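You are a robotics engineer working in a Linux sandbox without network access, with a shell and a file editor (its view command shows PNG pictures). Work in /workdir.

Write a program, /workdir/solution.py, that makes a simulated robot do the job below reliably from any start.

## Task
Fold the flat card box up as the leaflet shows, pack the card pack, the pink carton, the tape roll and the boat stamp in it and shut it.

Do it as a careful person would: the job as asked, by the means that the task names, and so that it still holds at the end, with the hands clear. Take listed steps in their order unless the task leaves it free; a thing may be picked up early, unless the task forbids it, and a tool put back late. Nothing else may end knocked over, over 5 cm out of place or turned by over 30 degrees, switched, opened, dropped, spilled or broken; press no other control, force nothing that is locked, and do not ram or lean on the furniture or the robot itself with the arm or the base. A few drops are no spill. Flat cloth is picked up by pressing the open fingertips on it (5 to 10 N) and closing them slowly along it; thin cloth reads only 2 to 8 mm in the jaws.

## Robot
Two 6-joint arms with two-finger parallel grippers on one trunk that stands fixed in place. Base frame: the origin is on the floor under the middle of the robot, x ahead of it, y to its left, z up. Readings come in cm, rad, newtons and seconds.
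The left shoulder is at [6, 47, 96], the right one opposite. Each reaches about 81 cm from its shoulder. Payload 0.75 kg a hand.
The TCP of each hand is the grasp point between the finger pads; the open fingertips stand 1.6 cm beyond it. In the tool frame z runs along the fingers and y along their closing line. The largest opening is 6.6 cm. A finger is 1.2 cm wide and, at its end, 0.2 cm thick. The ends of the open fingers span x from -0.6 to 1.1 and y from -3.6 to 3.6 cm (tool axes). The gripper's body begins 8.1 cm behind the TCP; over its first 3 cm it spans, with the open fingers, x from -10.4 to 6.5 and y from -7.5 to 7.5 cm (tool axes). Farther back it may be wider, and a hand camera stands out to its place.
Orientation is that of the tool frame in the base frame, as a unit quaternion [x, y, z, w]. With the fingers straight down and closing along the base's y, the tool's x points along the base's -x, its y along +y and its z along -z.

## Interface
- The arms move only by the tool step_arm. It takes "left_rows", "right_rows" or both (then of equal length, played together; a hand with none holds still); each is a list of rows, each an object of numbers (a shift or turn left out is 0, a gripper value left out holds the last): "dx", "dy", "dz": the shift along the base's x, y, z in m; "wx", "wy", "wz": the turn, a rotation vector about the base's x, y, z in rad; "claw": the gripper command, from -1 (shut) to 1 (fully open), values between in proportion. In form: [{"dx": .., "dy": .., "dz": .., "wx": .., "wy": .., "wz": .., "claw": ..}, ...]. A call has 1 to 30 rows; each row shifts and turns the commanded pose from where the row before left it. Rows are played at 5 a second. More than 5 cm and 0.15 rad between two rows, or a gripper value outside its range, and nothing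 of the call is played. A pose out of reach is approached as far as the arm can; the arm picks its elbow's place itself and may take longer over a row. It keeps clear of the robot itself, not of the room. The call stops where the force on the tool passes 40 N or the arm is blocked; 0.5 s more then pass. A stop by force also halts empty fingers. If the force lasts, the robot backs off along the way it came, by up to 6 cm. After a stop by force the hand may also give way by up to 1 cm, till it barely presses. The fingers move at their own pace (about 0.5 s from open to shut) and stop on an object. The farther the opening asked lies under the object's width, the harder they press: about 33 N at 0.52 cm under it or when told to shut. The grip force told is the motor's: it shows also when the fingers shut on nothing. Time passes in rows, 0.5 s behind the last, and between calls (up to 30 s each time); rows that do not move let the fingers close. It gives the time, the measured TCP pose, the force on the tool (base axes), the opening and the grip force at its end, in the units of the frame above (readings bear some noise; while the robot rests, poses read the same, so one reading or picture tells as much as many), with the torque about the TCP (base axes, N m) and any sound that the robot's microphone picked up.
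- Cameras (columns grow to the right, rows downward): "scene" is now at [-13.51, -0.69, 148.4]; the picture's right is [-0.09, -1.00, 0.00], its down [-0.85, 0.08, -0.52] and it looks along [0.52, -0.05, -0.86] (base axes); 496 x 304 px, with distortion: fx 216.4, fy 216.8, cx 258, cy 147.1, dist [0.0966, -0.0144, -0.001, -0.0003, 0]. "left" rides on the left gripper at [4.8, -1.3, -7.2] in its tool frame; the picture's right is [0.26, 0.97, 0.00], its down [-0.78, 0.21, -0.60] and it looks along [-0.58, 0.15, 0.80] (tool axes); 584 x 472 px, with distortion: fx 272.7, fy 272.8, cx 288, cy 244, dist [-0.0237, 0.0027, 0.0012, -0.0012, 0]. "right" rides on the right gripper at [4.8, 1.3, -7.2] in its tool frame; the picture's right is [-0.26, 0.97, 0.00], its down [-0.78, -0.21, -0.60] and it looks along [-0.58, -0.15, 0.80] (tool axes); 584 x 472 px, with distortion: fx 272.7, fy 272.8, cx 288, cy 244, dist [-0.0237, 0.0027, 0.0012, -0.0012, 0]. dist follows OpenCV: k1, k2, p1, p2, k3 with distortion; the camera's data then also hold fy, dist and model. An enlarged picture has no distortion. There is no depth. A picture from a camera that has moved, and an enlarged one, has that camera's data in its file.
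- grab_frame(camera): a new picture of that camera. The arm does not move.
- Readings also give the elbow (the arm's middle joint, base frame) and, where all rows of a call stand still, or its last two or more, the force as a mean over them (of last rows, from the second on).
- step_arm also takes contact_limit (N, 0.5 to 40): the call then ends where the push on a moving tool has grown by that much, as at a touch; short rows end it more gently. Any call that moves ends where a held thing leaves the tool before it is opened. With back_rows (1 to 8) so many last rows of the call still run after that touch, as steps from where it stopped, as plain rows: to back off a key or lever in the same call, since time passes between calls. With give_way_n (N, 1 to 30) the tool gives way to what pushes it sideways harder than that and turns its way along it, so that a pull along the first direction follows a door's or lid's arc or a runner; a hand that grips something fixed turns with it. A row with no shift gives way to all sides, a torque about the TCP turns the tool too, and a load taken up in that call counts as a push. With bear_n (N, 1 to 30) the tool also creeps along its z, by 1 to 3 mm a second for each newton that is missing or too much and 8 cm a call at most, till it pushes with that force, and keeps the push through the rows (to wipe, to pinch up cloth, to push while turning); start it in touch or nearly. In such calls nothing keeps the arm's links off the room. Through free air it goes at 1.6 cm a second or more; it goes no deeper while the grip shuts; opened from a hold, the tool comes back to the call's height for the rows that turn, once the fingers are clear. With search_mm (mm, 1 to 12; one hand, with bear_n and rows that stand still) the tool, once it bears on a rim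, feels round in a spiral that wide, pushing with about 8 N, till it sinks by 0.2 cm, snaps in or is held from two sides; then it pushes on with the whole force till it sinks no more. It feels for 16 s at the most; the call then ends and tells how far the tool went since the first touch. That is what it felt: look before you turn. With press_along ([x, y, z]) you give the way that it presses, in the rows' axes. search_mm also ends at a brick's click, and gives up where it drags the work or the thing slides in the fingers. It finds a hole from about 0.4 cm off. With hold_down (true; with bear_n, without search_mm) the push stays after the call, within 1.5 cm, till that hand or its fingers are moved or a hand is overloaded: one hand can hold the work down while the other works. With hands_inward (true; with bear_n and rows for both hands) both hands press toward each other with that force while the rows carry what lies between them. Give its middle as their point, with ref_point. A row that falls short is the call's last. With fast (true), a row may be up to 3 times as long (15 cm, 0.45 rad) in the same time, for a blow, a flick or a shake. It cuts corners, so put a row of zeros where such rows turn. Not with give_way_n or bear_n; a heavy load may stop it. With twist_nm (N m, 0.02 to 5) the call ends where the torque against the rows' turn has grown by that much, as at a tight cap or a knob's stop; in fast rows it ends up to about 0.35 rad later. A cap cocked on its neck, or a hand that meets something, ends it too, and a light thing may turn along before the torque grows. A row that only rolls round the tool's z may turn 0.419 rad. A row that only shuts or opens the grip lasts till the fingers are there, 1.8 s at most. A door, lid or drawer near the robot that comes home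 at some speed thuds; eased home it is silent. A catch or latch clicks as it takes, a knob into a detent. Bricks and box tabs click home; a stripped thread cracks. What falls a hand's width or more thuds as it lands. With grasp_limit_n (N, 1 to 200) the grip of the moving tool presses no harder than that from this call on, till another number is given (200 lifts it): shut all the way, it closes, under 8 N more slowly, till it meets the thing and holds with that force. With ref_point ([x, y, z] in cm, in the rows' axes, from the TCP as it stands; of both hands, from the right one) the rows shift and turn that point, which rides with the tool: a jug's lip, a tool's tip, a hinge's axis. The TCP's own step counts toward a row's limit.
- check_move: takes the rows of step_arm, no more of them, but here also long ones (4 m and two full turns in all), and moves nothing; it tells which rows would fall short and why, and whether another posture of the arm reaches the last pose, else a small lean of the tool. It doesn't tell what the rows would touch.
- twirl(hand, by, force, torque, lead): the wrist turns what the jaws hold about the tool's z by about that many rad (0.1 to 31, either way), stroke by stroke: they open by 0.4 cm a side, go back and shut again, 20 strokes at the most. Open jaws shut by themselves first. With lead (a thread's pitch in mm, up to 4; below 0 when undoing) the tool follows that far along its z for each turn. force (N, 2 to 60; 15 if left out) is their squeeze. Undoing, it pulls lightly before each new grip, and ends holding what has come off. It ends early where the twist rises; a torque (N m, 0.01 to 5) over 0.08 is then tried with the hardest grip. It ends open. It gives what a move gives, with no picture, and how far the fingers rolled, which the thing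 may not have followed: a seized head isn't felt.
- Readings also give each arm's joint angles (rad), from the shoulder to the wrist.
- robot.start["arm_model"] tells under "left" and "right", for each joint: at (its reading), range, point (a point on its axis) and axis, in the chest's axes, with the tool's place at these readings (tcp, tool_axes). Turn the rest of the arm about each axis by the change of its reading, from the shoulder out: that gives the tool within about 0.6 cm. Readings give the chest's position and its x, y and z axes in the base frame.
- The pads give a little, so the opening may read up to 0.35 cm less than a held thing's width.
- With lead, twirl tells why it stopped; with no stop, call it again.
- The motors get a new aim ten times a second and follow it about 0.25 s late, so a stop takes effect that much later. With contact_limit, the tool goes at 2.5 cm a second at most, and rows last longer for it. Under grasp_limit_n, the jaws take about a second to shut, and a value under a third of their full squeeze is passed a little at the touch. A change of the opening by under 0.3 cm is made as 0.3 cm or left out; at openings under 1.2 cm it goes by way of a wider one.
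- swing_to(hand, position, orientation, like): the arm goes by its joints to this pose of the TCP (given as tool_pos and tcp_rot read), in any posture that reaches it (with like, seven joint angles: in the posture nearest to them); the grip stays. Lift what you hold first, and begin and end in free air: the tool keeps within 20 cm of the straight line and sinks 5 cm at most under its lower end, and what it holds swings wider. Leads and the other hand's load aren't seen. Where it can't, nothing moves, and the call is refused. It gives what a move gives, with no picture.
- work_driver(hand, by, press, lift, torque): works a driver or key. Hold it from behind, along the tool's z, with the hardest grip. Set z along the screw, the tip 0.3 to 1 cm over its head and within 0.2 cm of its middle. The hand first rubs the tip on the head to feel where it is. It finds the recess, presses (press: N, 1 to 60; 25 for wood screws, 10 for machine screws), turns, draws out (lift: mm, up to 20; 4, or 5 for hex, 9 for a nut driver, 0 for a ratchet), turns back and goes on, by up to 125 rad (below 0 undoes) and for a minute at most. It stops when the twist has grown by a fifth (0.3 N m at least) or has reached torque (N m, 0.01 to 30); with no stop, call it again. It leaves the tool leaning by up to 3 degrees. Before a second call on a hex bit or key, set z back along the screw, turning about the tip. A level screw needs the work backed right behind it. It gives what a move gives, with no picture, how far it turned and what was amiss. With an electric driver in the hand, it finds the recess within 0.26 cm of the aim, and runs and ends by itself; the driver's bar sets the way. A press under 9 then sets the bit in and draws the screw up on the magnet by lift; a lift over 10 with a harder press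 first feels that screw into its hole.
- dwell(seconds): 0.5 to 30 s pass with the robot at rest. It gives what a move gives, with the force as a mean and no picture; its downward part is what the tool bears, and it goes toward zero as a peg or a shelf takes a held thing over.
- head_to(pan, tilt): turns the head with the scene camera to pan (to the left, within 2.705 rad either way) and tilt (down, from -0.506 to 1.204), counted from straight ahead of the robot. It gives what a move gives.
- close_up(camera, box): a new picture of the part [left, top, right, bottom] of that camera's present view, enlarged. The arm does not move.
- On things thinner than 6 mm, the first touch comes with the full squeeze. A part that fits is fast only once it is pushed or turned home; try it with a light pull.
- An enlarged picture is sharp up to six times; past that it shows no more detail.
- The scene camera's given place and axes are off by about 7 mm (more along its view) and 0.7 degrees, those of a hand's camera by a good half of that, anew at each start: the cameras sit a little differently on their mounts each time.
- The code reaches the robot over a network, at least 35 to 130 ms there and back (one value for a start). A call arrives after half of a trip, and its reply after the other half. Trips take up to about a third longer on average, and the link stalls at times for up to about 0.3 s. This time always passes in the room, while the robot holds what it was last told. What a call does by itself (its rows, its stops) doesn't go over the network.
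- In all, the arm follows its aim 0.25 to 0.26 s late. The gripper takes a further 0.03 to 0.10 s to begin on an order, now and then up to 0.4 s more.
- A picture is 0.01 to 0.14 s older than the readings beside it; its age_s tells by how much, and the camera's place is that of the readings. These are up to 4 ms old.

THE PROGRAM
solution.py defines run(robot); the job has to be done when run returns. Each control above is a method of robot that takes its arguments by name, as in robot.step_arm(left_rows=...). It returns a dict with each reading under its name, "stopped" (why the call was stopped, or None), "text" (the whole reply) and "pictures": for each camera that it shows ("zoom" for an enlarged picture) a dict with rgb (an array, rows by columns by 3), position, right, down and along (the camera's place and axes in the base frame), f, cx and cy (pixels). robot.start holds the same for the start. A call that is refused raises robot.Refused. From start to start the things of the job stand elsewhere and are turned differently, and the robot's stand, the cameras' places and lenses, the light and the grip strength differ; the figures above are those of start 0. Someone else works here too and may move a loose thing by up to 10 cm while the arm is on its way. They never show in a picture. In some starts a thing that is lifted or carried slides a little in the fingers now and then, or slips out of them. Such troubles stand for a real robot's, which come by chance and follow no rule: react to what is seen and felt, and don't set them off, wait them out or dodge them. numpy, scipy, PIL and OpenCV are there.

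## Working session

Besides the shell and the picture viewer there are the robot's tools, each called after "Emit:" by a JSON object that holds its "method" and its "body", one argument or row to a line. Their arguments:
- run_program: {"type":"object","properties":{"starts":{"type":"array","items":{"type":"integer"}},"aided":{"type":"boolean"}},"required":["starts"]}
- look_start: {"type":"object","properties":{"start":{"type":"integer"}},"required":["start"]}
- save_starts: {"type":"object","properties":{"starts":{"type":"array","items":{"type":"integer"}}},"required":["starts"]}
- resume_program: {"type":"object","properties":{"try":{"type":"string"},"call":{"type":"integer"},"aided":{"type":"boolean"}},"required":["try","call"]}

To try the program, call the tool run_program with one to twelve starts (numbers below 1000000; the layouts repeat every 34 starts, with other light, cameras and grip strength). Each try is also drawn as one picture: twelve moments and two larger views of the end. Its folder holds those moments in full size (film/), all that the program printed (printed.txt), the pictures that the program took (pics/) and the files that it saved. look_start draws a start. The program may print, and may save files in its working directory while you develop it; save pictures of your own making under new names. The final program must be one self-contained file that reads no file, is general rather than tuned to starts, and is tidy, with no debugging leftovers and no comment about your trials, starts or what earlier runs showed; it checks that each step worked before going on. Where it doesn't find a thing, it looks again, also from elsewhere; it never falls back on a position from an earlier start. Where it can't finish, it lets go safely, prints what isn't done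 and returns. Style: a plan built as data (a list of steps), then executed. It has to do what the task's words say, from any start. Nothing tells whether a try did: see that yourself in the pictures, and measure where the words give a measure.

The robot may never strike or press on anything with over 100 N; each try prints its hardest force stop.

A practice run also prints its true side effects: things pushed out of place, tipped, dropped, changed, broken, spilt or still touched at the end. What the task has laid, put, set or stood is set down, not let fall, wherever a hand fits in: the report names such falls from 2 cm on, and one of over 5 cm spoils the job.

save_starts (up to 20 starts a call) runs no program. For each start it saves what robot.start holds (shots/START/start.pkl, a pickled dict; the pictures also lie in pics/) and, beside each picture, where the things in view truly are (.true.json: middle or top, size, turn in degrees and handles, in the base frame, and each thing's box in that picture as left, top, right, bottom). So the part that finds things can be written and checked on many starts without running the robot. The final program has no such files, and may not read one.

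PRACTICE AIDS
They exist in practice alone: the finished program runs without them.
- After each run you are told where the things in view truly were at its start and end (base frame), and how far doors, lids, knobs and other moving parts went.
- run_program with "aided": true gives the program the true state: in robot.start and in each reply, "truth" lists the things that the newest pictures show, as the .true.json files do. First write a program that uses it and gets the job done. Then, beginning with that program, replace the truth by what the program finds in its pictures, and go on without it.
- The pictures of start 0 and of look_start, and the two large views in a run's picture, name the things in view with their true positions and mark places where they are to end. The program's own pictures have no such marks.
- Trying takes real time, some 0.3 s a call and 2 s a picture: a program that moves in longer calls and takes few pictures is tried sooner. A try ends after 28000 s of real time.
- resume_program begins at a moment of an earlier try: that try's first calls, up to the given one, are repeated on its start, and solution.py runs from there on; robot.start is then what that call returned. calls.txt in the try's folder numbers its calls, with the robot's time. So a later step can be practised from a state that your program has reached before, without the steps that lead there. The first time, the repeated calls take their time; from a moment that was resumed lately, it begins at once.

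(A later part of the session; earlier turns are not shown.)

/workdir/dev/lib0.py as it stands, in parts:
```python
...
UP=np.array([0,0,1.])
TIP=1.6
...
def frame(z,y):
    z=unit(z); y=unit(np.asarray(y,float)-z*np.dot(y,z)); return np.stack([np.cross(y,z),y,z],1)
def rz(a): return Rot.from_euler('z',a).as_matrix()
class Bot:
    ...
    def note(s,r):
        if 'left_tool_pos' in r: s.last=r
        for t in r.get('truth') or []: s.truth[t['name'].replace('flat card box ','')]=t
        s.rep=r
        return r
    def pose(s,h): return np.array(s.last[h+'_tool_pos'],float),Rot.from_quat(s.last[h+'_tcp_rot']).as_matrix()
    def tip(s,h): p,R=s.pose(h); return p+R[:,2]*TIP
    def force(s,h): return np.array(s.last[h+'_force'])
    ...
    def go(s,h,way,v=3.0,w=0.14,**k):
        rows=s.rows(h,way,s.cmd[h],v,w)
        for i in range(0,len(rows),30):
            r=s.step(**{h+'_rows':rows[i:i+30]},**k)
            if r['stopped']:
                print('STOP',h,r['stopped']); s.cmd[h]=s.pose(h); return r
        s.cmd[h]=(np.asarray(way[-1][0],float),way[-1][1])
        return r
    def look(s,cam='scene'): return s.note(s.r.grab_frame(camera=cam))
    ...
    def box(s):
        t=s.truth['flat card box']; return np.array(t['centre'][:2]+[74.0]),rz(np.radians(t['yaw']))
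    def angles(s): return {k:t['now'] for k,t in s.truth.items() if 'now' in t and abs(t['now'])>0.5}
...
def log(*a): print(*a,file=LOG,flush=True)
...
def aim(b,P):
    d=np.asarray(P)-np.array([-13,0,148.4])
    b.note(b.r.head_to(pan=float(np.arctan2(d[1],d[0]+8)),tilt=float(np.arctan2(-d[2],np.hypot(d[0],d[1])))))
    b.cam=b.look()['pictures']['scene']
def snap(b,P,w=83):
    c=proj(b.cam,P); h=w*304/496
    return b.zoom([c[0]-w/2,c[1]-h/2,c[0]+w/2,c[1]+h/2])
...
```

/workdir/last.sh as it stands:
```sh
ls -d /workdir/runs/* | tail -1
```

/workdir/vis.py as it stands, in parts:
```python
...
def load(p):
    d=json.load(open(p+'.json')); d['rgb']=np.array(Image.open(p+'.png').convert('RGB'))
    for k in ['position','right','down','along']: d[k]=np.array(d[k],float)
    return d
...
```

View /workdir/start0/pics/000_scene.png

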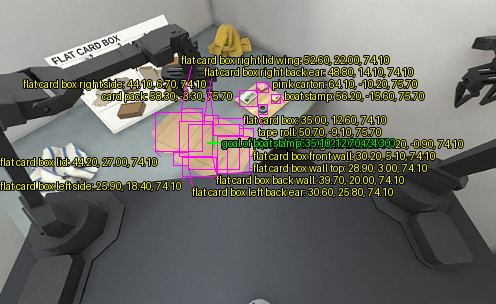

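```bash
cd /workdir; ls runs; ls runs/* | head -80; ls tmp pics; cat vis.py mont.py; cat shots/0/pics/000_scene.true.json | head -c 5000
```

```text
003_start0
004_start0
005_start0
006_start0
007_start0
008_start0
009_start0
010_start0
011_start0
012_start0
013_start0
runs/003_start0:
calls.txt
film
film.png
pics
printed.txt
solution.py

runs/004_start0:
calls.txt
film
film.png
pics
printed.txt
solution.py

runs/005_start0:
calls.txt
film
film.png
pics
printed.txt
solution.py

runs/006_start0:
calls.txt
film
film.png
pics
printed.txt
solution.py

runs/007_start0:
calls.txt
film
film.png
pics
printed.txt
solution.py

runs/008_start0:
calls.txt
film
film.png
log.txt
pics
printed.txt
solution.py

runs/009_start0:
calls.txt
film
film.png
log.txt
pics
printed.txt
solution.py

runs/010_start0:
calls.txt
film
film.png
log.txt
pics
printed.txt
solution.py

runs/011_start0:
calls.txt
film
film.png
log.txt
pics
printed.txt
solution.py

runs/012_start0:
calls.txt
film
film.png
pics:

tmp:
a.png
b.png
geo.py
m0.png
m1.png
m2.png
r.py
import json, numpy as np, cv2
from PIL import Image
def load(p):
    d=json.load(open(p+'.json')); d['rgb']=np.array(Image.open(p+'.png').convert('RGB'))
    for k in ['position','right','down','along']: d[k]=np.array(d[k],float)
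    return d
def proj(c,P):
    P=np.asarray(P,float); q=P-c['position']
    x=q@c['right']; y=q@c['down']; z=q@c['along']
    x=x/z; y=y/z
    if c.get('dist') is not None:
        k1,k2,p1,p2,k3=c['dist']; r2=x*x+y*y; g=1+k1*r2+k2*r2*r2+k3*r2**3
        x,y=x*g+2*p1*x*y+p2*(r2+2*x*x), y*g+p1*(r2+2*y*y)+2*p2*x*y
    return np.stack([c['f']*x+c['cx'],c.get('fy',c['f'])*y+c['cy']],-1)
def rect(c,o,yaw,z,u0,u1,v0,v1,s):
    u,v=np.meshgrid(np.arange(u0,u1,1/s),np.arange(v1,v0,-1/s))
    P=np.stack([o[0]+u*np.cos(yaw)-v*np.sin(yaw),o[1]+u*np.sin(yaw)+v*np.cos(yaw),np.full_like(u,z)],-1)
    p=proj(c,P).astype(np.float32)
    return cv2.remap(c['rgb'],p[...,0],p[...,1],cv2.INTER_CUBIC)
import sys
from PIL import Image, ImageDraw
# usage: mont.py out cols scale files...
out,cols,sc=sys.argv[1],int(sys.argv[2]),float(sys.argv[3]); fs=sys.argv[4:]
ims=[Image.open(f).convert('RGB') for f in fs]
ims=[i.resize((int(i.width*sc),int(i.height*sc)),Image.LANCZOS) for i in ims]
w=max(i.width for i in ims); h=max(i.height for i in ims)
W=Image.new('RGB',(w*cols,h*((len(ims)+cols-1)//cols)))
for k,(i,f) in enumerate(zip(ims,fs)):
    ImageDraw.Draw(i).text((3,3),f.split('/')[-1],fill=(255,255,0)); W.paste(i,(w*(k%cols),h*(k//cols)))
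W.save(out)
{"time_s": 0.0, "things": [{"name": "flat card box", "centre": [35.0, 12.6, 74.1], "size": [17.3, 13.3, 0.3], "yaw": -33.0, "tilt": 0, "foot_top_z": [74.0, 74.3], "box": [188, 124, 239, 169]}, {"name": "card pack", "centre": [58.3, -3.3, 75.7], "size": [7.0, 5.0, 1.6], "yaw": -46.0, "tilt": 0, "foot_top_z": [74.9, 76.5], "box": [239, 90, 257, 106]}, {"name": "flat card box inside", "top": [35.1, 12.7, 74.3], "size": [14.6, 9.6], "yaw": -33.0}, {"name": "pink carton", "centre": [64.1, -10.2, 75.7], "size": [4.0, 4.0, 1.6], "yaw": -57.0, "tilt": 0, "foot_top_z": [74.9, 76.5], "box": [256, 82, 268, 92]}, {"name": "tape roll", "centre": [50.7, -9.1, 75.7], "size": [4.0, 4.0, 1.6], "yaw": 130.0, "tilt": 0, "foot_top_z": [74.9, 76.5], "box": [258, 104, 267, 114]}, {"name": "boat stamp", "centre": [56.2, -15.6, 75.7], "size": [3.6, 2.8, 1.7], "yaw": -40.0, "tilt": 0, "foot_top_z": [74.9, 76.6], "box": [271, 94, 280, 103]}, {"name": "flat card box back wall", "centre": [39.7, 20.0, 74.1], "moves": "turns", "axis": [0.84, -0.54, 0.0], "pivot": [38.6, 18.2, 74.1], "now": -0.0, "shut_open": [90.0, 0.0], "box": [179, 121, 212, 156]}, {"name": "flat card box right side", "centre": [44.1, 6.7, 74.1], "moves": "turns", "axis": [-0.54, -0.84, 0.0], "pivot": [42.3, 7.9, 74.1], "now": 0.0, "shut_open": [90.0, 0.0], "box": [213, 118, 243, 135]}, {"name": "flat card box right back ear", "centre": [48.8, 14.1, 74.1], "handles": [[49.4, 15.9, 74.1]], "moves": "turns", "axis": [0.84, -0.54, 0.0], "pivot": [47.6, 12.0, 74.1], "now": 0.0, "shut_open": [90.0, 0.0], "box": [204, 115, 218, 124]}, {"name": "flat card box front wall", "centre": [30.2, 5.1, 74.1], "moves": "turns", "axis": [-0.84, 0.54, 0.0], "pivot": [31.4, 7.0, 74.1], "now": -0.0, "shut_open": [90.0, 0.0], "box": [217, 136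, 249, 173]}, {"name": "flat card box lid", "centre": [44.2, 27.0, 74.1], "moves": "turns", "axis": [0.84, -0.54, 0.0], "pivot": [40.9, 21.8, 74.1], "now": -0.0, "shut_open": [90.0, 0.0], "box": [155, 112, 202, 151]}, {"name": "flat card box left side", "centre": [25.9, 18.4, 74.1], "moves": "turns", "axis": [0.54, 0.84, 0.0], "pivot": [27.7, 17.2, 74.1], "now": 0.0, "shut_open": [90.0, 0.0], "box": [182, 157, 216, 176]}, {"name": "flat card box left back ear", "centre": [30.6, 25.8, 74.1], "handles": [[32.3, 26.8, 74.1]], "moves": "turns", "axis": [0.84, -0.54, 0.0], "pivot": [29.2, 23.8, 74.1], "now": 0.0, "shut_open": [90.0, 0.0], "box": [173, 152, 188, 165]}, {"name": "flat card box right front ear", "centre": [39.2, -0.9, 74.1], "handles": [[37.7, -2.4, 74.1]], "moves": "turns", "axis": [-0.84, 0.54, 0.0], "pivot": [40.8, 1.4, 74.1], "now": -0.0, "shut_open": [90.0, 0.0], "box": [239, 128, 253, 140]}, {"name": "flat card box right lid wing", "centre": [52.6, 22.0, 74.1], "handles": [[54.1, 22.2, 74.1]], "moves": "turns", "axis": [-0.54, -0.84, 0.0], "pivot": [51.1, 22.6, 74.1], "now": 0.0, "shut_open": [90.0, 0.0], "box": [181, 108, 202, 121]}, {"name": "flat card box wall top", "centre": [28.9, 3.0, 74.1], "moves": "turns", "axis": [-0.84, 0.54, 0.0], "pivot": [29.1, 3.3, 74.1], "now": -0.0, "shut_open": [90.0, 0.0], "box": [227, 140, 249, 173]}]}
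```

```bash
cd /workdir; ls runs/003_start0/pics runs/004_start0/pics runs/005_start0/pics runs/012_start0/pics runs/012_start0/film; cat runs/012_start0/log.txt; cat runs/011_start0/log.txt
```

```text
runs/003_start0/pics:
000_left.json
000_left.png
000_right.json
000_right.png
000_scene.json
000_scene.png
003_scene.json
003_scene.png
005_scene.json
005_scene.png
006_zoom.json
006_zoom.png
008_zoom.json
008_zoom.png
009_zoom.json
009_zoom.png

runs/004_start0/pics:
000_left.json
000_left.png
000_right.json
000_right.png
000_scene.json
000_scene.png
003_zoom.json
003_zoom.png
004_zoom.json
004_zoom.png
005_zoom.json
005_zoom.png
008_left.json
008_left.png
010_left.json
010_left.png

runs/005_start0/pics:
000_left.json
000_left.png
000_right.json
000_right.png
000_scene.json
000_scene.png
003_zoom.json
003_zoom.png
004_zoom.json
004_zoom.png
007_left.json
007_left.png
008_zoom.json
008_zoom.png
009_zoom.json
009_zoom.png
010_zoom.json
010_zoom.png
011_zoom.json
011_zoom.png
013_left.json
013_left.png
016_left.json
016_left.png

runs/012_start0/film:
00_0s.png
01_1s.png
02_4s.png
03_10s.png
04_16s.png
05_17s.png
06_30s.png
07_35s.png
08_41s.png
09_48s.png
10_73s.png
11_73s.png

runs/012_start0/pics:
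000_left.json
000_left.png
000_right.json
000_right.png
000_scene.json
000_scene.png
002_scene.json
002_scene.png
004_scene.json
004_scene.png
013_left.json
013_left.png
017_left.json
017_left.png
018_scene.json
018_scene.png
030_left.json
030_left.png
033_left.json
033_left.png
034_scene.json
034_scene.png
046_left.json
046_left.png
049_left.json
049_left.png
052_zoom.json
052_zoom.png
flat [-13.65   2.03  -0.01] [-7.06  1.99  0.31] 6.6 0.1 [-7.87  2.76 11.5 ] {} [0.  0.  0.1] -33.0 0 None
sq [-12.62   1.95   0.03] [-7.02  1.96  0.31] 5.61 4.4 [-6.73  1.    8.2 ] {} [ 0.33 -0.14  0.1 ] -33.0 0 None
sq [-12.61   1.95   0.04] [-7.    1.95  0.31] 5.61 4.6 [-5.75  1.87  7.8 ] {} [ 0.33 -0.14  0.1 ] -33.0 0 None
roll 0 [-12.57   1.91   0.28] [-6.96  1.9   0.34] 5.61 4.5 [-7.74  2.37 10.7 ] {'left side': 2.9} [ 0.33 -0.14  0.1 ] -33.0 0 None
roll 3 [-11.53   1.92   0.49] [-7.51  1.91  0.33] 4.03 1.2 [-4.06  1.66  4.5 ] {'left side': 1.2} [-0.17 -0.11  0.1 ] -33.0 0 None
roll 7 [-9.76  1.86  0.52] [-8.25  1.85  0.34] 1.52 0.0 [-5.    1.64  4.6 ] {'left side': 1.2} [-0.8  -0.05  0.1 ] -34.0 0 None
open [-13.76   2.18   2.01] [-7.34  2.2   0.61] 6.57 0.1 [-3.89  2.13 -1.7 ] {'left side': 1.2} [ 0.55 -0.12  0.1 ] -34.0 0 None
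up [-13.77   2.09   7.02] [-7.37  2.09  5.56] 6.57 0.1 [ 0.6  -0.92 -5.8 ] {'left side': 1.2} [ 0.55 -0.12  0.1 ] -34.0 0 None
flat [-13.61   1.98   0.  ] [-7.02  2.05  0.36] 6.6 1.7 [-7.89  2.76 12.5 ] {'left side': 1.2} [0.  0.  0.1] -34.0 0 None
sq [-12.57   1.86   0.02] [-6.93  1.94  0.3 ] 5.64 8.6 [-9.33  2.39 11.5 ] {'left side': 1.1} [ 0.33 -0.14  0.1 ] -34.0 0 None
sq [-12.55   1.85   0.02] [-6.91  1.93  0.3 ] 5.64 8.7 [-9.94  2.58 12.6 ] {'left side': 1.1} [ 0.42 -0.08  0.1 ] -34.0 0 None
roll 0 [-12.54   1.79   0.25] [-6.9   1.88  0.33] 5.64 8.4 [-9.36  2.61  9.9 ] {'left side': 3.9} [ 0.42 -0.08  0.1 ] -34.0 0 None
roll 3 [-12.51   1.76   0.53] [-7.    1.85  0.33] 5.52 9.0 [-7.36  1.43  9.6 ] {'left side': 7.7} [ 0.42 -0.08  0.1 ] -34.0 0 None
roll 7 [-12.37   1.68   0.94] [-6.92  1.75  0.32] 5.49 9.4 [-9.1   1.34 11.7 ] {'left side': 13.4} [ 0.42 -0.08  0.1 ] -34.0 0 None
roll 12 [-11.26   1.7    1.06] [-7.68  1.76  0.34] 3.66 0.3 [-4.75  0.78  5.  ] {'left side': 1.0} [-0.22 -0.03  0.1 ] -34.0 0 None
roll 20 [-8.79  1.93  0.49] [-8.79  1.93  0.49] 0.0 0.1 [-3.91  0.26  1.7 ] {'left side': 1.0} [-0.72 -0.    0.1 ] -35.0 0 None
open [-13.19   1.88   2.7 ] [-7.01  1.96  0.4 ] 6.6 0.0 [ 8.53 -2.45 -2.6 ] {'left side': 1.1} [0.8  0.06 0.1 ] -34.0 0 None
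up [-13.53   1.93   7.87] [-7.37  2.03  5.51] 6.6 0.1 [ 0.44  0.06 -4.5 ] {'left side': 1.1} [0.8  0.06 0.1 ] -34.0 0 None
flat [-13.64   1.89   0.01] [-7.05  1.95  0.33] 6.6 0.1 [-10.39   2.52  19.6 ] {'left side': 1.1} [0.  0.  0.1] -34.0 0 None
sq [-12.48   1.74   0.04] [-7.07  1.83  0.3 ] 5.42 15.5 [-10.83   2.1   16.9 ] {'front wall': 0.6, 'left side': 1.8} [ 0.42 -0.08  0.1 ] -34.0 0 None
sq [-12.45   1.74   0.03] [-7.04  1.83  0.31] 5.42 15.1 [-9.63  0.5  17.4 ] {'front wall': 0.6, 'left side': 1.8} [ 0.42 -0.08  0.1 ] -34.0 0 None
roll 0 [-12.17   1.68   0.2 ] [-7.02  1.76  0.3 ] 5.15 15.6 [-9.17  2.5  15.1 ] {'left side': 4.3} [ 0.75 -0.22  0.1 ] -34.0 0 None
roll 3 [-12.07   1.59   0.51] [-6.96  1.64  0.29] 5.12 13.9 [-10.13   1.25  14.5 ] {'left side': 8.6} [ 0.75 -0.22  0.1 ] -34.0 0 None
roll 7 [-11.83   1.54   0.84] [-7.12  1.6   0.32] 4.74 12.3 [-9.86  1.92 15.9 ] {'left side': 13.0} [ 0.97 -0.19  0.1 ] -34.0 0 None
roll 12 [-11.33   1.51   1.12] [-7.38  1.55  0.31] 4.03 15.1 [-10.27   2.    13.7 ] {'left side': 16.2} [ 1.44 -0.35  0.1 ] -35.0 0 None
roll 20 [-10.87   1.43   1.67] [-7.08  1.44  0.32] 4.03 14.9 [-11.6    1.46  14.6 ] {'left side': 24.2} [ 1.67 -0.32  0.1 ] -35.0 0 None
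open [-13.16   1.76   2.66] [-6.96  1.84  0.38] 6.6 0.1 [ 8.06 -2.29 -3.5 ] {'left side': 5.4} [ 1.91 -0.16  0.1 ] -36.0 0 None
up [-13.51   1.83   7.78] [-7.35  1.93  5.43] 6.6 0.1 [-0.5   0.03 -5.9 ] {'left side': 5.4} [ 1.91 -0.16  0.1 ] -36.0 0 None
wait [-13.23   1.84   8.15] [-7.04  1.93  5.85] 6.6 0.1 [ 2.42 -1.62 -2.2 ] {'left side': 5.4} [ 1.91 -0.16  0.1 ] -36.0 0 None
arr [-13.55   2.05   2.72] [-6.99  2.08  3.44] 6.6 0.0 [1.03 0.07 2.2 ] {} [0.  0.  0.1] -33.0 0 None
touch left [27.46 19.92 74.38] [-0.3  1.6  1.3] ["stopped in row 9 (left hand): the force on the tool changed by as much as was asked; the commanded pose now lies on the row's line, as far along as the tool got"]
touch [-13.58   2.02   0.03] [-7.05  2.04  0.73] 6.57 0.1 [-1.12  1.18  1.3 ] {} [0.  0.  0.1] -33.0 0 stopped in row 9 (left hand): the force on the tool changed by as much as was asked; the commanded pose now lies on the row's line, as far along as the tool got
flat [-13.97   2.14   0.02] [-7.38  2.07  0.37] 6.6 0.0 [-7.44  1.73  9.1 ] {} [0.  0.  0.1] -33.0 0 None
sq [-13.42   2.08   0.03] [-7.45  2.03  0.32] 5.98 0.0 [-7.54  2.98  6.3 ] {} [ 0.14 -0.03  0.1 ] -32.0 0 None
sq [-13.07   2.06   0.06] [-7.41  2.05  0.35] 5.67 0.1 [-6.4   2.52  6.2 ] {} [0.22 0.03 0.1 ] -32.0 0 None
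sq [-12.76   2.07   0.07] [-7.4   2.05  0.33] 5.36 0.2 [-7.04  2.58  5.7 ] {} [0.22 0.03 0.1 ] -32.0 0 None
sq [-12.53   2.     0.06] [-7.38  2.04  0.33] 5.15 3.1 [-6.71  2.44  5.9 ] {} [ 0.41 -0.09  0.1 ] -33.0 0 None
roll 1 [-12.41   1.96   0.38] [-7.26  1.95  0.32] 5.15 2.6 [-6.95  1.33  6.2 ] {'left side': 1.6} [ 0.47 -0.17  0.1 ] -34.0 0 None
roll 5 [-12.31   1.9    0.72] [-7.27  1.88  0.33] 5.05 0.1 [-6.76  0.5   5.1 ] {'left side': 1.4} [ 0.47 -0.17  0.1 ] -34.0 0 None
roll 10 [-12.03   1.85   1.12] [-7.36  1.82  0.35] 4.74 0.1 [-6.84  0.8   4.2 ] {'left side': 1.4} [ 0.47 -0.17  0.1 ] -34.0 0 None
roll 15 [-11.93   1.81   1.53] [-7.35  1.79  0.33] 4.74 0.0 [-7.98  0.9   4.4 ] {'left side': 1.4} [ 0.41 -0.09  0.1 ] -34.0 0 None
roll 22 [-11.52   1.77   1.98] [-7.46  1.73  0.37] 4.37 0.1 [-9.61  1.39  9.2 ] {'left side': 1.4} [ 0.41 -0.09  0.1 ] -34.0 0 None
roll 30 [-10.87   1.76   2.38] [-7.44  1.71  0.39] 3.97 0.1 [-10.02   1.48   9.6 ] {'left side': 1.4} [ 0.41 -0.09  0.1 ] -34.0 0 None
roll 30 [-10.09   1.93   1.89] [-7.49  1.92  0.37] 3.01 0.0 [-9.82  2.45  7.5 ] {'left side': 1.4} [ 0.64 -0.06  0.1 ] -34.0 0 None
roll 30 [-9.23  1.93  1.37] [-7.49  1.93  0.36] 2.01 0.1 [-10.68   2.49   7.2 ] {'left side': 1.3} [ 0.86 -0.04  0.1 ] -34.0 0 None
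open [-12.3    2.03   3.56] [-6.59  1.98  0.37] 6.54 0.1 [10.81 -2.88  6.5 ] {'left side': 1.4, 'left back ear': 0.6} [1.66 0.01 0.1 ] -34.0 0 None
up [-13.13   2.15   8.53] [-7.52  2.16  5.16] 6.54 0.1 [ 1.94 -0.41 -4.6 ] {'left side': 1.4, 'left back ear': 0.6} [1.53 0.04 0.1 ] -34.0 0 None
wait [-13.01   2.1    8.85] [-7.38  2.09  5.52] 6.54 0.1 [ 3.22 -0.18 -1.8 ] {'left side': 1.4, 'left back ear': 0.6} [1.53 0.04 0.1 ] -34.0 0 None
```

View /workdir/runs/012_start0/film.png

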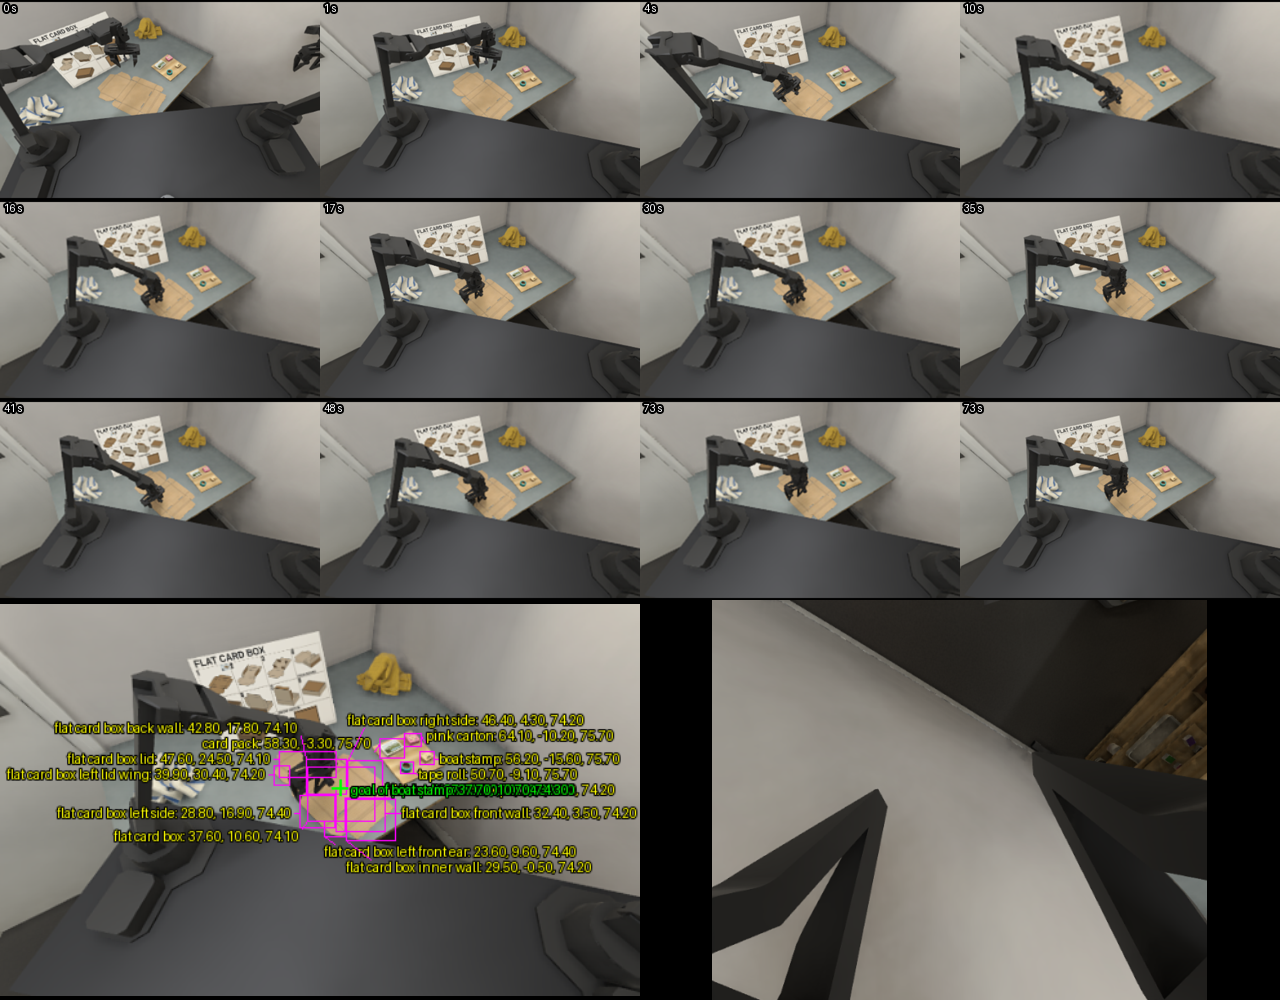

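```bash
cd /workdir; python3 mont.py tmp/a.png 2 1.3 runs/005_start0/pics/008_zoom.png runs/005_start0/pics/009_zoom.png runs/005_start0/pics/010_zoom.png runs/005_start0/pics/011_zoom.png; python3 mont.py tmp/b.png 3 0.8 runs/012_start0/pics/046_left.png runs/012_start0/pics/049_left.png runs/005_start0/pics/007_left.png runs/005_start0/pics/013_left.png runs/004_start0/pics/003_zoom.png runs/004_start0/pics/004_zoom.png
```

```text
(no output)
```

View /workdir/tmp/a.png

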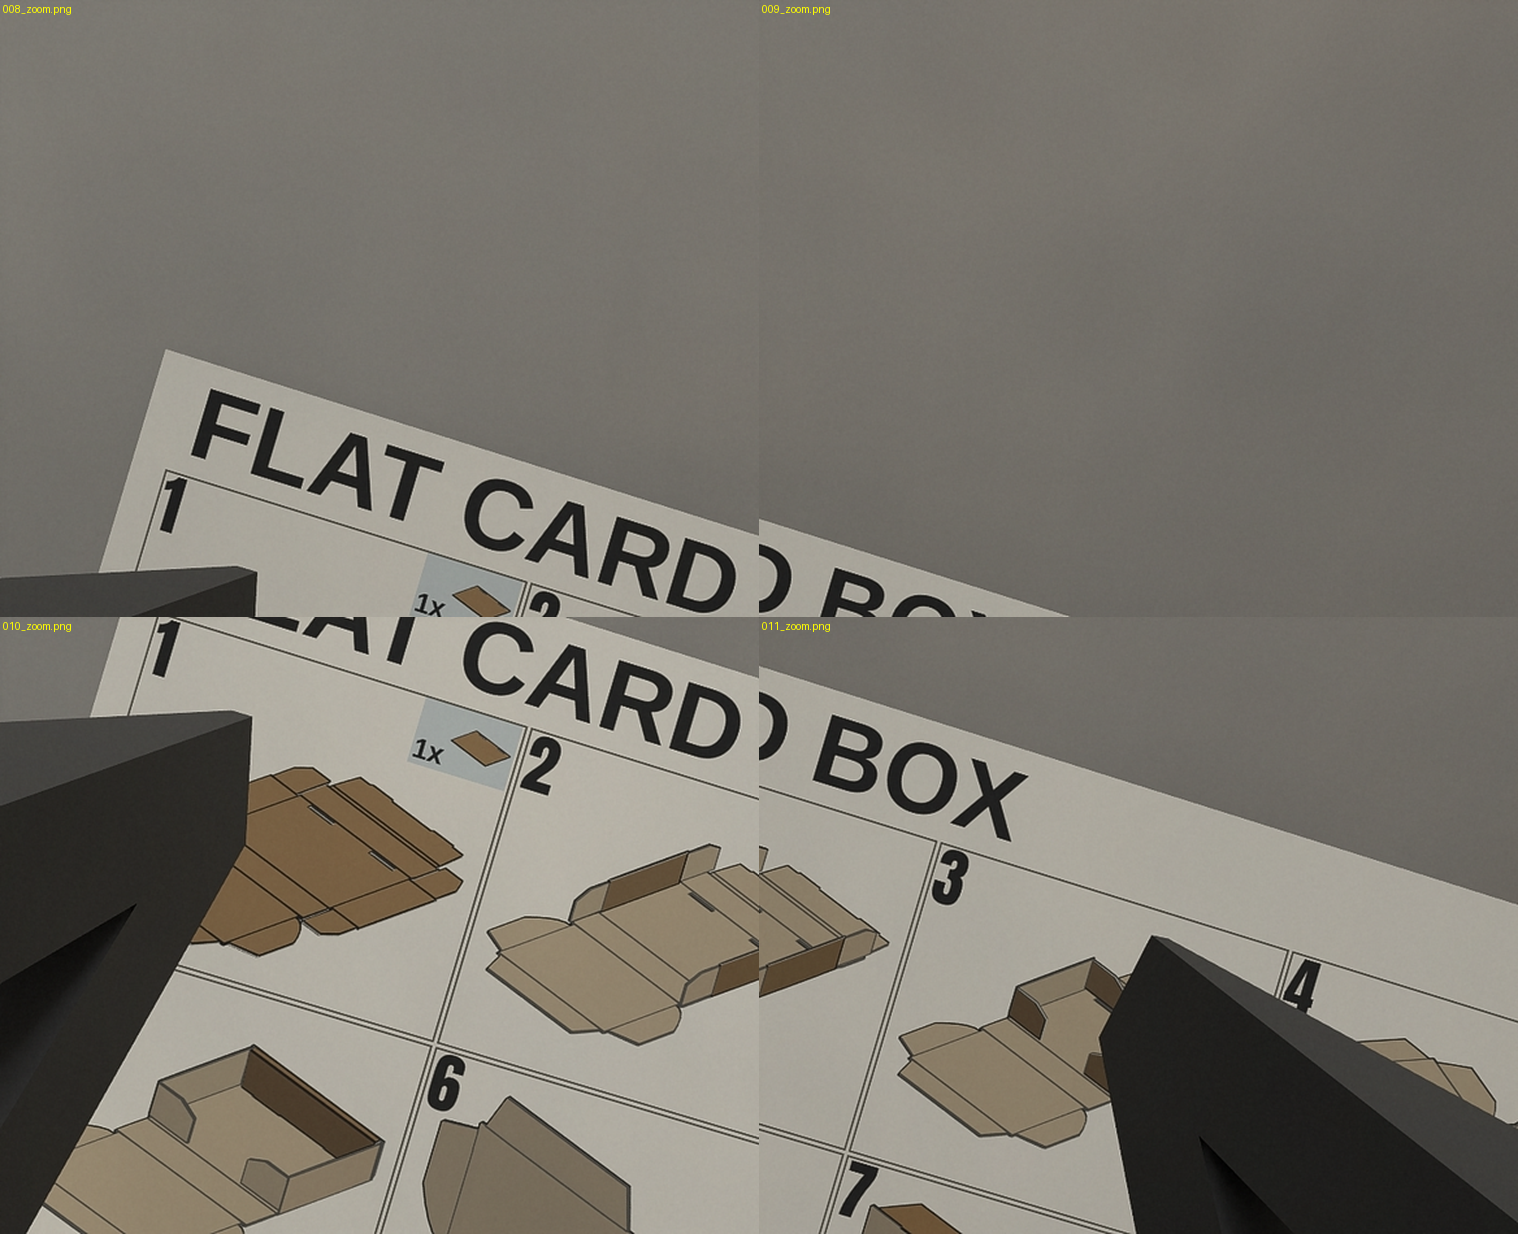

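View /workdir/tmp/b.png

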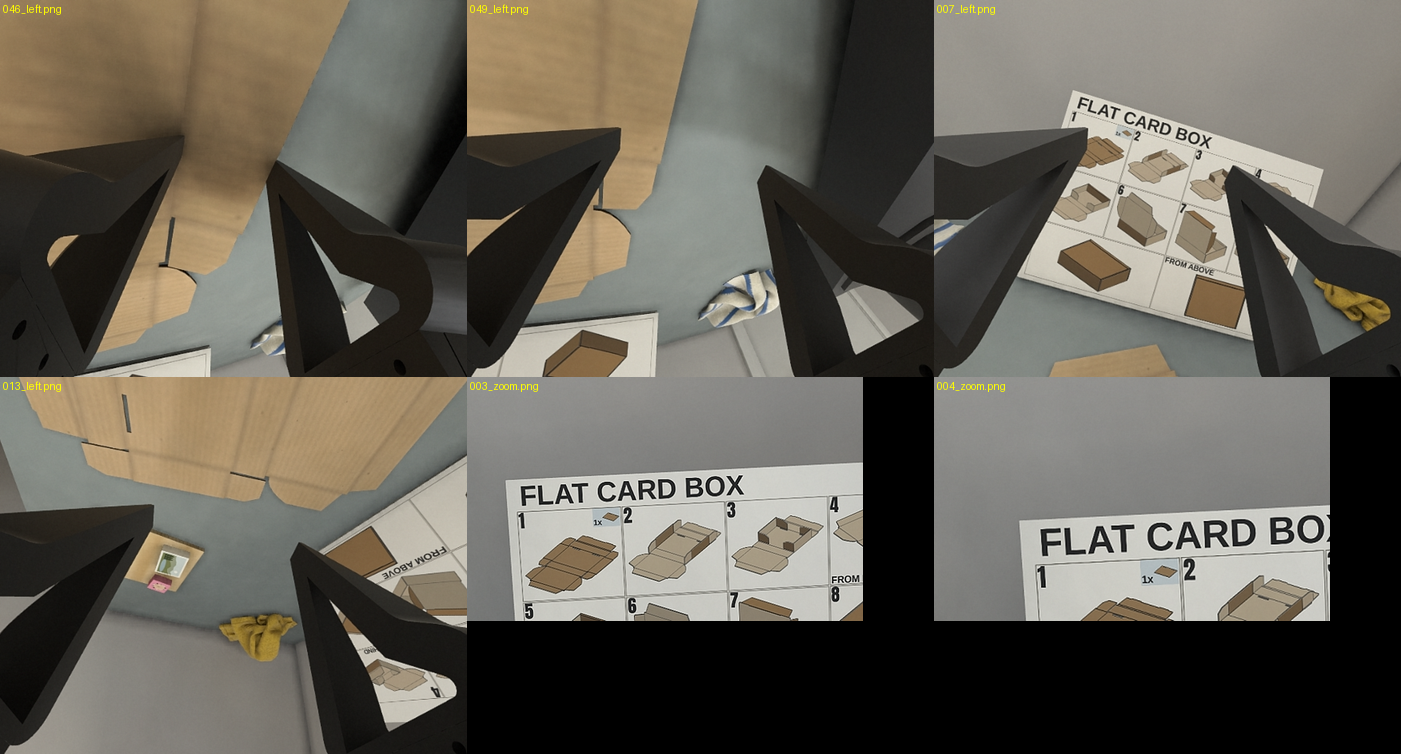

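```bash
cd /workdir; cat runs/013_start0/log.txt | head -8; cat runs/013_start0/printed.txt | tail; cat runs/012_start0/calls.txt | tail -12 | cut -c1-200; python3 -c "
import pickle,json
s=pickle.load(open('shots/0/start.pkl','rb'))
print(s.keys()); print(json.dumps(s['arm_model'])[:3000])"
```

```text
flat [-13.37   2.18   0.  ] [-6.78  2.09  0.28] 6.6 0.2 [-18.05   5.21  26.5 ] {} [0.  0.  0.1] -33.0 0 
sq [-12.2    1.99   0.  ] [-6.47  1.97  0.28] 5.74 11.7 [-11.58   3.33  19.5 ] {} [ 0.69 -0.15  0.1 ] -33.0 0 
roll 5 [-10.59   1.88   0.57] [-6.94  1.87  0.32] 3.66 0.4 [-1.45 -0.7   6.5 ] {'left side': 0.8} [ 0.33 -0.14  0.1 ] -33.0 0 
roll 12 [-8.09  1.84  0.33] [-8.09  1.84  0.33] 0.0 0.0 [-5.53  1.18  5.3 ] {'left side': 0.8} [-0.67 -0.08  0.1 ] -34.0 0 
up [-13.03   2.18   2.03] [-6.46  2.17  1.91] 6.57 0.1 [ 6.78 -1.08 -4.8 ] {'left side': 0.8} [-0.94 -0.02  0.1 ] -34.0 0 
down [-13.83   2.05   0.44] [-7.26  2.16  0.32] 6.57 0.1 [-3.75  0.73  4.2 ] {'left side': 0.8} [0.  0.  0.1] -34.0 0 
close [-12.31   1.91   0.38] [-7.41  2.01  0.3 ] 4.9 0.2 [-8.89  2.09  7.7 ] {'left side': 0.8} [ 0.19 -0.11  0.1 ] -34.0 0 
close [-11.41   1.93   0.4 ] [-7.44  1.98  0.32] 3.97 0.1 [-7.3   1.35  6.6 ] {'left side': 0.8} [ 0.25 -0.19  0.1 ] -34.0 0 
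34 41.4 s step_arm
35 42.8 s step_arm
36 44.1 s step_arm
37 46.2 s step_arm
38 48.0 s step_arm
39 50.1 s step_arm
40 50.2 s grab_frame
41 51.3 s step_arm
42 52.3 s step_arm
43 52.4 s grab_frame
44 72.9 s dwell
45 73.0 s close_up
dict_keys(['stopped', 'text', 'time_s', 'left_tool_pos', 'left_tcp_rot', 'left_force', 'left_moment', 'left_gripper_width', 'left_finger_force', 'left_joint angles', 'left_elbow', 'right_tool_pos', 'right_tcp_rot', 'right_force', 'right_moment', 'right_gripper_width', 'right_finger_force', 'right_joint angles', 'right_elbow', 'chest position', 'chest axes', 'head pan, tilt', 'pictures', 'arm_model'])
{"left": {"at": [0.78418, 0.41312, 0.0, 1.27985, -0.00297, 1.46328, 0.78086], "range": [[-3.05433, 3.05433], [-1.81514, 1.22173], [0.0, 0.0], [0.03491, 3.10669], [-3.05433, 3.05433], [-1.8326, 2.19911], [-3.05433, 3.05433]], "point": [[6.0, 47.0, -4.81], [6.0, 47.0, 0.0], [6.0, 47.0, 0.0], [18.39, 34.64, 25.08], [32.44, 20.62, 22.64], [39.47, 13.61, 21.42], [39.38, 13.74, 10.95]], "axis": [[0.0, 0.0, -1.0], [0.7063, 0.7079, 0.0], [0.0, 0.0, 0.0], [0.7063, 0.7079, 0.0], [-0.7026, 0.701, 0.122], [0.7066, 0.7076, 0.003], [0.0084, -0.0126, 0.9999]], "slides": [false, false, false, false, false, false, false], "tcp": [39.31, 13.86, 1.45], "tool_axes": [[-1.0, 0.0029, 0.0076], [0.003, 0.9999, 0.0126], [-0.0076, 0.0126, -0.9999]]}, "right": {"at": [-0.74857, -0.26983, 0.0, 2.07781, -0.00262, 1.3542, -0.74857], "range": [[-3.05433, 3.05433], [-1.81514, 1.22173], [0.0, 0.0], [0.03491, 3.10669], [-3.05433, 3.05433], [-1.8326, 2.19911], [-3.05433, 3.05433]], "point": [[6.0, -47.0, -4.8], [6.0, -47.0, 0.0], [6.0, -47.0, 0.0], [4.34, -45.46, 30.5], [18.59, -58.69, 25.8], [25.71, -65.31, 23.46], [25.54, -65.18, 12.98]], "axis": [[0.0, 0.0, 1.0], [0.6806, 0.7327, 0.0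], [0.0, 0.0, 0.0], [0.6806, 0.7327, 0.0], [0.7122, -0.6615, -0.2349], [0.6801, 0.7331, -0.0025], [-0.0167, 0.0121, -0.9998]], "slides": [false, false, false, false, false, false, false], "tcp": [25.38, -65.07, 3.49], "tool_axes": [[-0.9999, 0.0002, 0.0159], [0.0003, 0.9999, 0.0121], [-0.0159, 0.0121, -0.9998]]}}
```

```bash
cd /workdir; cat > dev/kin.py <<'EOF'
class Arm:
    J=[0,1,3,4,5,6]
    def __init__(s,model,chest):
        s.at=np.array(model['at'])[s.J]; s.lim=np.array(model['range'])[s.J]
        s.pt=np.array(model['point'])[s.J]+chest; s.ax=np.array(model['axis'])[s.J]
        s.ax/=np.linalg.norm(s.ax,axis=1)[:,None]
        s.tcp=np.array(model['tcp'])+chest; s.R=Rot.from_matrix(np.array(model['tool_axes']).T).as_matrix()
    def fk(s,q):
        M=np.eye(3); t=np.zeros(3); ax=[]; pt=[]
        for i in range(6):
            ax.append(M@s.ax[i]); pt.append(M@s.pt[i]+t)
            Q=Rot.from_rotvec(s.ax[i]*(q[i]-s.at[i])).as_matrix()
            t=t+M@(s.pt[i]-Q@s.pt[i]); M=M@Q
        p=M@s.tcp+t; ax=np.array(ax); pt=np.array(pt)
        return p,M@s.R,np.vstack([np.cross(ax,p-pt).T,ax.T]),pt
    def ik(s,p,R,q,n=40):
        q=np.array(q,float); W=np.array([1,1,1,20,20,20.])
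        for i in range(n):
            a,A,J,_=s.fk(q); e=np.r_[p-a,Rot.from_matrix(R@A.T).as_rotvec()]*W
            if np.abs(e).max()<1e-3: break
            J=J*W[:,None]; d=np.linalg.solve(J.T@J+0.05*np.eye(6),J.T@e)
            q=np.clip(q+d*min(1,0.4/np.abs(d).max()),s.lim[:,0],s.lim[:,1])
        return q,np.linalg.norm(e)
EOF
cat > dev/rec.py <<'EOF'
DATA=[]
def rec(b,tag=''):
    r={k:v for k,v in b.last.items() if k not in('pictures','text','arm_model','truth')}
    r['cmd']={h:(b.cmd[h][0].copy(),b.cmd[h][1].copy()) for h in b.cmd}; r['tag']=tag; r['truth']=dict(b.truth)
    DATA.append(r); pickle.dump(DATA,open('data.pkl','wb'))
EOF
cat > dev/e4.py <<'EOF'
def run(robot):
    b=Bot(robot); o,B=b.box(); U,V=B[:,0],B[:,1]
    aim(b,o); h='left'
    def W(u,v,w): return o+B@[u,v,w]
    def rep(t):
        T=b.truth['flat card box']; rec(b,t)
        log(t,B.T@(b.tip(h)-o),B.T@b.force(h),B.T@b.last[h+'_moment'],b.angles(),B.T@(T['centre']-o),T['yaw'],b.rep['stopped'] or '')
    R0=frame(-UP,-U)
    if R0[:,0]@V>0: R0=frame(-UP,U)
    def P(u,v,w,R=R0,c=1): return (W(u,v,w)-TIP*R[:,2],R,c)
    b.go(h,[P(0,0,8)]); rep('air'); b.look(h)
    for d in [(1,0,0),(-1,0,0),(0,1,0),(0,-1,0),(0,0,1),(0,0,-1)]:
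        b.go(h,[P(d[0]*2,d[1]*2,6+d[2]*2),P(0,0,6)],v=0.5); rep('from %s'%(d,))
    for z in (1,0.3,0,-0.3,-0.6,-0.9):
        b.go(h,[P(0,0,z)],v=0.4); rep('z %g'%z)
    b.look(h)
    b.go(h,[P(0,0,-0.3)],v=0.4); rep('z back')
    for u,v in [(0.5,0),(1,0),(2,0),(2,-0.5),(2,-1),(2,-2),(2,-4)]:
        b.go(h,[P(u,v,-0.3)],v=0.4); rep('drag %g %g'%(u,v))
    for a in (-5,-12):
        b.go(h,[P(2,-4,-0.3,rz(np.radians(a))@R0)],v=0.4,w=0.04); rep('turn %g'%a)
    b.go(h,[P(2,-4,6,rz(np.radians(a))@R0)]); rep('up'); b.look(h)
    for k,(p,R) in enumerate([((22,5,112),frame((0,-1,0),(0,0,1))),((22,5,112),frame((0,-1,0),(-1,0,0))),((22,5,112),frame((0,-1,0),(0,0,-1)))]):
        p=np.array([32,8,112.]); R=rz(-0.0)@R
        try: b.note(robot.swing_to(hand=h,position=list(p),orientation=list(Rot.from_matrix(R).as_quat())))
        except robot.Refused as e: log('refused',e); continue
        b.cmd[h]=b.pose(h); rec(b,'shape'); c=p-R[:,2]*7
        aim(b,c); snap(b,c,170)
EOF
cat dev/lib0.py dev/kin.py dev/rec.py dev/e4.py > solution.py
```

```text
(no output)
```

Emit:
{"method": "run_program", "body": {
  "starts": [0],
  "aided": true
}}

```text
start 0: the program ran to its end; ended at 51 s after 41 calls; force stops 0; side effects: none; picture: runs/014_start0/film.png
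truly, at the start (base frame, cm): flat card box middle [35.0, 12.6, 74.1], turned -33.0 degrees; card pack middle [58.3, -3.3, 75.7], turned -46.0 degrees; flat card box inside top [35.1, 12.7, 74.3], turned -33.0 degrees; pink carton middle [64.1, -10.2, 75.7], turned -57.0 degrees; tape roll middle [50.7, -9.1, 75.7], turned 130.0 degrees; boat stamp middle [56.2, -15.6, 75.7], turned -40.0 degrees; flat card box back wall middle [39.7, 20.0, 74.1], turned to -0.0 degrees (shut 90.0, open 0.0); flat card box right side middle [44.1, 6.7, 74.1], turned to 0.0 degrees (shut 90.0, open 0.0); flat card box right back ear middle [48.8, 14.1, 74.1], turned to 0.0 degrees (shut 90.0, open 0.0); flat card box front wall middle [30.2, 5.1, 74.1], turned to -0.0 degrees (shut 90.0, open 0.0); flat card box lid middle [44.2, 27.0, 74.1], turned to -0.0 degrees (shut 90.0, open 0.0); flat card box left side middle [25.9, 18.4, 74.1], turned to 0.0 degrees (shut 90.0, open 0.0); flat card box left back ear middle [30.6, 25.8, 74.1], turned to 0.0 degrees (shut 90.0, open 0.0); flat card box right front ear middle [39.2, -0.9, 74.1], turned to -0.0 degrees (shut 90.0, open 0.0); flat card box right lid wing middle [52.6, 22.0, 74.1], turned to 0.0 degrees (shut 90.0, open 0.0); flat card box wall top middle [28.9, 3.0, 74.1], turned to -0.0 degrees (shut 90.0, open 0.0)
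truly, at the end (base frame, cm): flat card box middle [34.7, 9.3, 74.2], turned -32.0 degrees; card pack middle [58.3, -3.3, 75.7], turned -46.0 degrees; flat card box inside top [34.7, 9.5, 74.3], turned -32.0 degrees; pink carton middle [64.1, -10.2, 75.7], turned -57.0 degrees; tape roll middle [50.7, -9.1, 75.7], turned 130.0 degrees; boat stamp middle [56.2, -15.6, 75.7], turned -40.0 degrees; flat card box front wall middle [30.0, 1.8, 74.2], turned to 0.0 degrees (shut 90.0, open 0.0); flat card box wall top middle [28.7, -0.3, 74.2], turned to -0.0 degrees (shut 90.0, open 0.0); flat card box left side middle [25.5, 15.1, 74.2], turned to 0.0 degrees (shut 90.0, open 0.0); flat card box inner wall middle [27.4, -2.3, 74.2], turned to -0.0 degrees (shut 90.0, open 0.0); flat card box left front ear middle [20.7, 7.4, 74.2], turned to 0.0 degrees (shut 90.0, open 0.0); flat card box back wall middle [39.3, 16.8, 74.2], turned to 0.0 degrees (shut 90.0, open 0.0); flat card box right side middle [43.8, 3.6, 74.2], turned to 0.0 degrees (shut 90.0, open 0.0); flat card box right front ear middle [39.1, -4.0, 74.2], turned to 0.0 degrees (shut 90.0, open 0.0); flat card box left back ear middle [30.1, 22.5, 74.2], turned to 0.0 degrees (shut 90.0, open 0.0); flat card box right back ear middle [48.4, 11.1, 74.2], turned to 0.1 degrees (shut 90.0, open 0.0)
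truly, parts that move: flat card box back wall turns from 90 (shut) to 0 (open) degrees: -0 at the start, -0 to -0 on the way, 0 at the end; flat card box right side turns from 90 (shut) to 0 (open) degrees: 0 at the start, 0 to 0 on the way, 0 at the end; flat card box right back ear turns from 90 (shut) to 0 (open) degrees: 0 at the start, 0 to 0.1 on the way, 0.1 at the end; flat card box front wall turns from 90 (shut) to 0 (open) degrees: -0 at the start, -0 to -0 on the way, 0 at the end; flat card box lid turns from 90 (shut) to 0 (open) degrees: -0 at the start, -0 to -0 on the way, -0 at the end; flat card box left side turns from 90 (shut) to 0 (open) degrees: 0 at the start, 0 to 0 on the way, 0 at the end; flat card box left back ear turns from 90 (shut) to 0 (open) degrees: 0 at the start, 0 to 0 on the way, 0 at the end; flat card box right front ear turns from 90 (shut) to 0 (open) degrees: -0 at the start, -0 to -0 on the way, 0 at the end
```

```bash
cd /workdir; R=$(./last.sh); cat $R/log.txt; ls $R/pics | grep png | tr '\n' ' '; python3 mont.py tmp/a.png 3 1.0 $R/pics/*zoom.png
```

```text
air [-0.03  0.05  8.76] [0.61 0.16 2.1 ] [0.02 0.17 0.04] {} [0.  0.  0.1] -33.0 
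from (1, 0, 0) [-0.42  0.16  5.48] [ 9.42 -2.94 -3.4 ] [-0.01  0.26  0.05] {} [0.  0.  0.1] -33.0 
from (-1, 0, 0) [-0.47  0.06  6.37] [-8.74  2.07  0.7 ] [-0.11 -0.19  0.06] {} [0.  0.  0.1] -33.0 
from (0, 1, 0) [-0.39  0.16  6.43] [-7.85  2.17  1.1 ] [-0.13 -0.15  0.  ] {} [0.  0.  0.1] -33.0 
from (0, -1, 0) [-0.29  0.07  5.95] [ 6.8  -1.66 -0.8 ] [0.04 0.27 0.04] {} [0.  0.  0.1] -33.0 
from (0, 0, 1) [-0.03 -0.    6.77] [0.8  0.05 2.9 ] [0.06 0.23 0.06] {} [0.  0.  0.1] -33.0 
from (0, 0, -1) [-0.72  0.2   5.22] [ 3.04 -0.65 -5.7 ] [-0.1  -0.18  0.02] {} [0.  0.  0.1] -33.0 
z 1 [-0.1  -0.02  1.75] [0.86 0.32 3.4 ] [0.03 0.26 0.07] {} [0.  0.  0.1] -33.0 
z 0.3 [-0.13 -0.01  1.11] [ 1.71 -0.44  2.9 ] [0.01 0.24 0.07] {} [0.  0.  0.1] -33.0 
z 0 [-0.17 -0.    0.76] [-1.36  0.07  3.9 ] [0.03 0.25 0.07] {} [0.  0.  0.1] -33.0 
z -0.3 [-0.14 -0.    0.48] [0.8  0.05 2.9 ] [0.01 0.24 0.06] {} [0.  0.  0.1] -33.0 
z -0.6 [-0.15  0.01  0.35] [-1.72  0.08  9.  ] [-0.03  0.46  0.05] {} [0.  0.  0.1] -33.0 
z -0.9 [-0.14  0.01  0.34] [-4.18  0.74 13.9 ] [-0.01  0.71  0.01] {} [0.  0.  0.1] -33.0 
z back [-0.14  0.01  0.35] [-2.02  0.72  8.4 ] [-0.1   0.2  -0.03] {} [0.  0.  0.1] -33.0 
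drag 0.5 0 [ 0.03 -0.02  0.35] [-10.06   3.37   7.1 ] [-0.12 -0.07  0.  ] {} [ 0.19 -0.11  0.1 ] -33.0 
drag 1 0 [ 0.5  -0.1   0.35] [-9.11  1.36  5.1 ] [-0.12 -0.13  0.02] {} [ 0.55 -0.12  0.1 ] -32.0 
drag 2 0 [ 1.5  -0.14  0.35] [-9.73  2.5   4.9 ] [-0.07 -0.17 -0.01] {} [ 1.27 -0.13  0.1 ] -32.0 
drag 2 -0.5 [ 1.68 -0.18  0.34] [-8.45  3.46  7.9 ] [-0.12 -0.03  0.  ] {} [ 1.41 -0.16  0.1 ] -32.0 
drag 2 -1 [ 1.84 -0.37  0.36] [-8.52  4.49  6.1 ] [-0.07 -0.02 -0.01] {} [ 1.52 -0.32  0.1 ] -32.0 
drag 2 -2 [ 1.93 -1.17  0.37] [-5.83  4.56  5.8 ] [-0.08 -0.02 -0.05] {} [ 1.6  -0.99  0.1 ] -32.0 
drag 2 -4 [ 2.   -3.17  0.39] [-7.59  5.08  5.7 ] [-0.05 -0.03 -0.1 ] {} [ 1.71 -2.82  0.1 ] -31.0 
turn -5 [ 2.   -3.45  0.34] [-6.58  3.71  4.8 ] [ 0.   -0.08 -0.04] {} [ 1.71 -2.82  0.1 ] -32.0 
turn -12 [ 2.08 -3.52  0.36] [2.02 0.   4.1 ] [ 0.12  0.14 -0.01] {} [ 1.68 -2.96  0.1 ] -32.0 
up [ 1.28 -3.61  4.81] [ 0.55 -0.48 -5.6 ] [ 0.01 -0.25 -0.02] {} [ 1.55 -2.93  0.2 ] -32.0 
000_left.png 000_right.png 000_scene.png 002_scene.png 004_left.png 020_left.png 035_left.png 039_scene.png 040_zoom.png 043_scene.png 044_zoom.png 048_scene.png 049_zoom.png 
```

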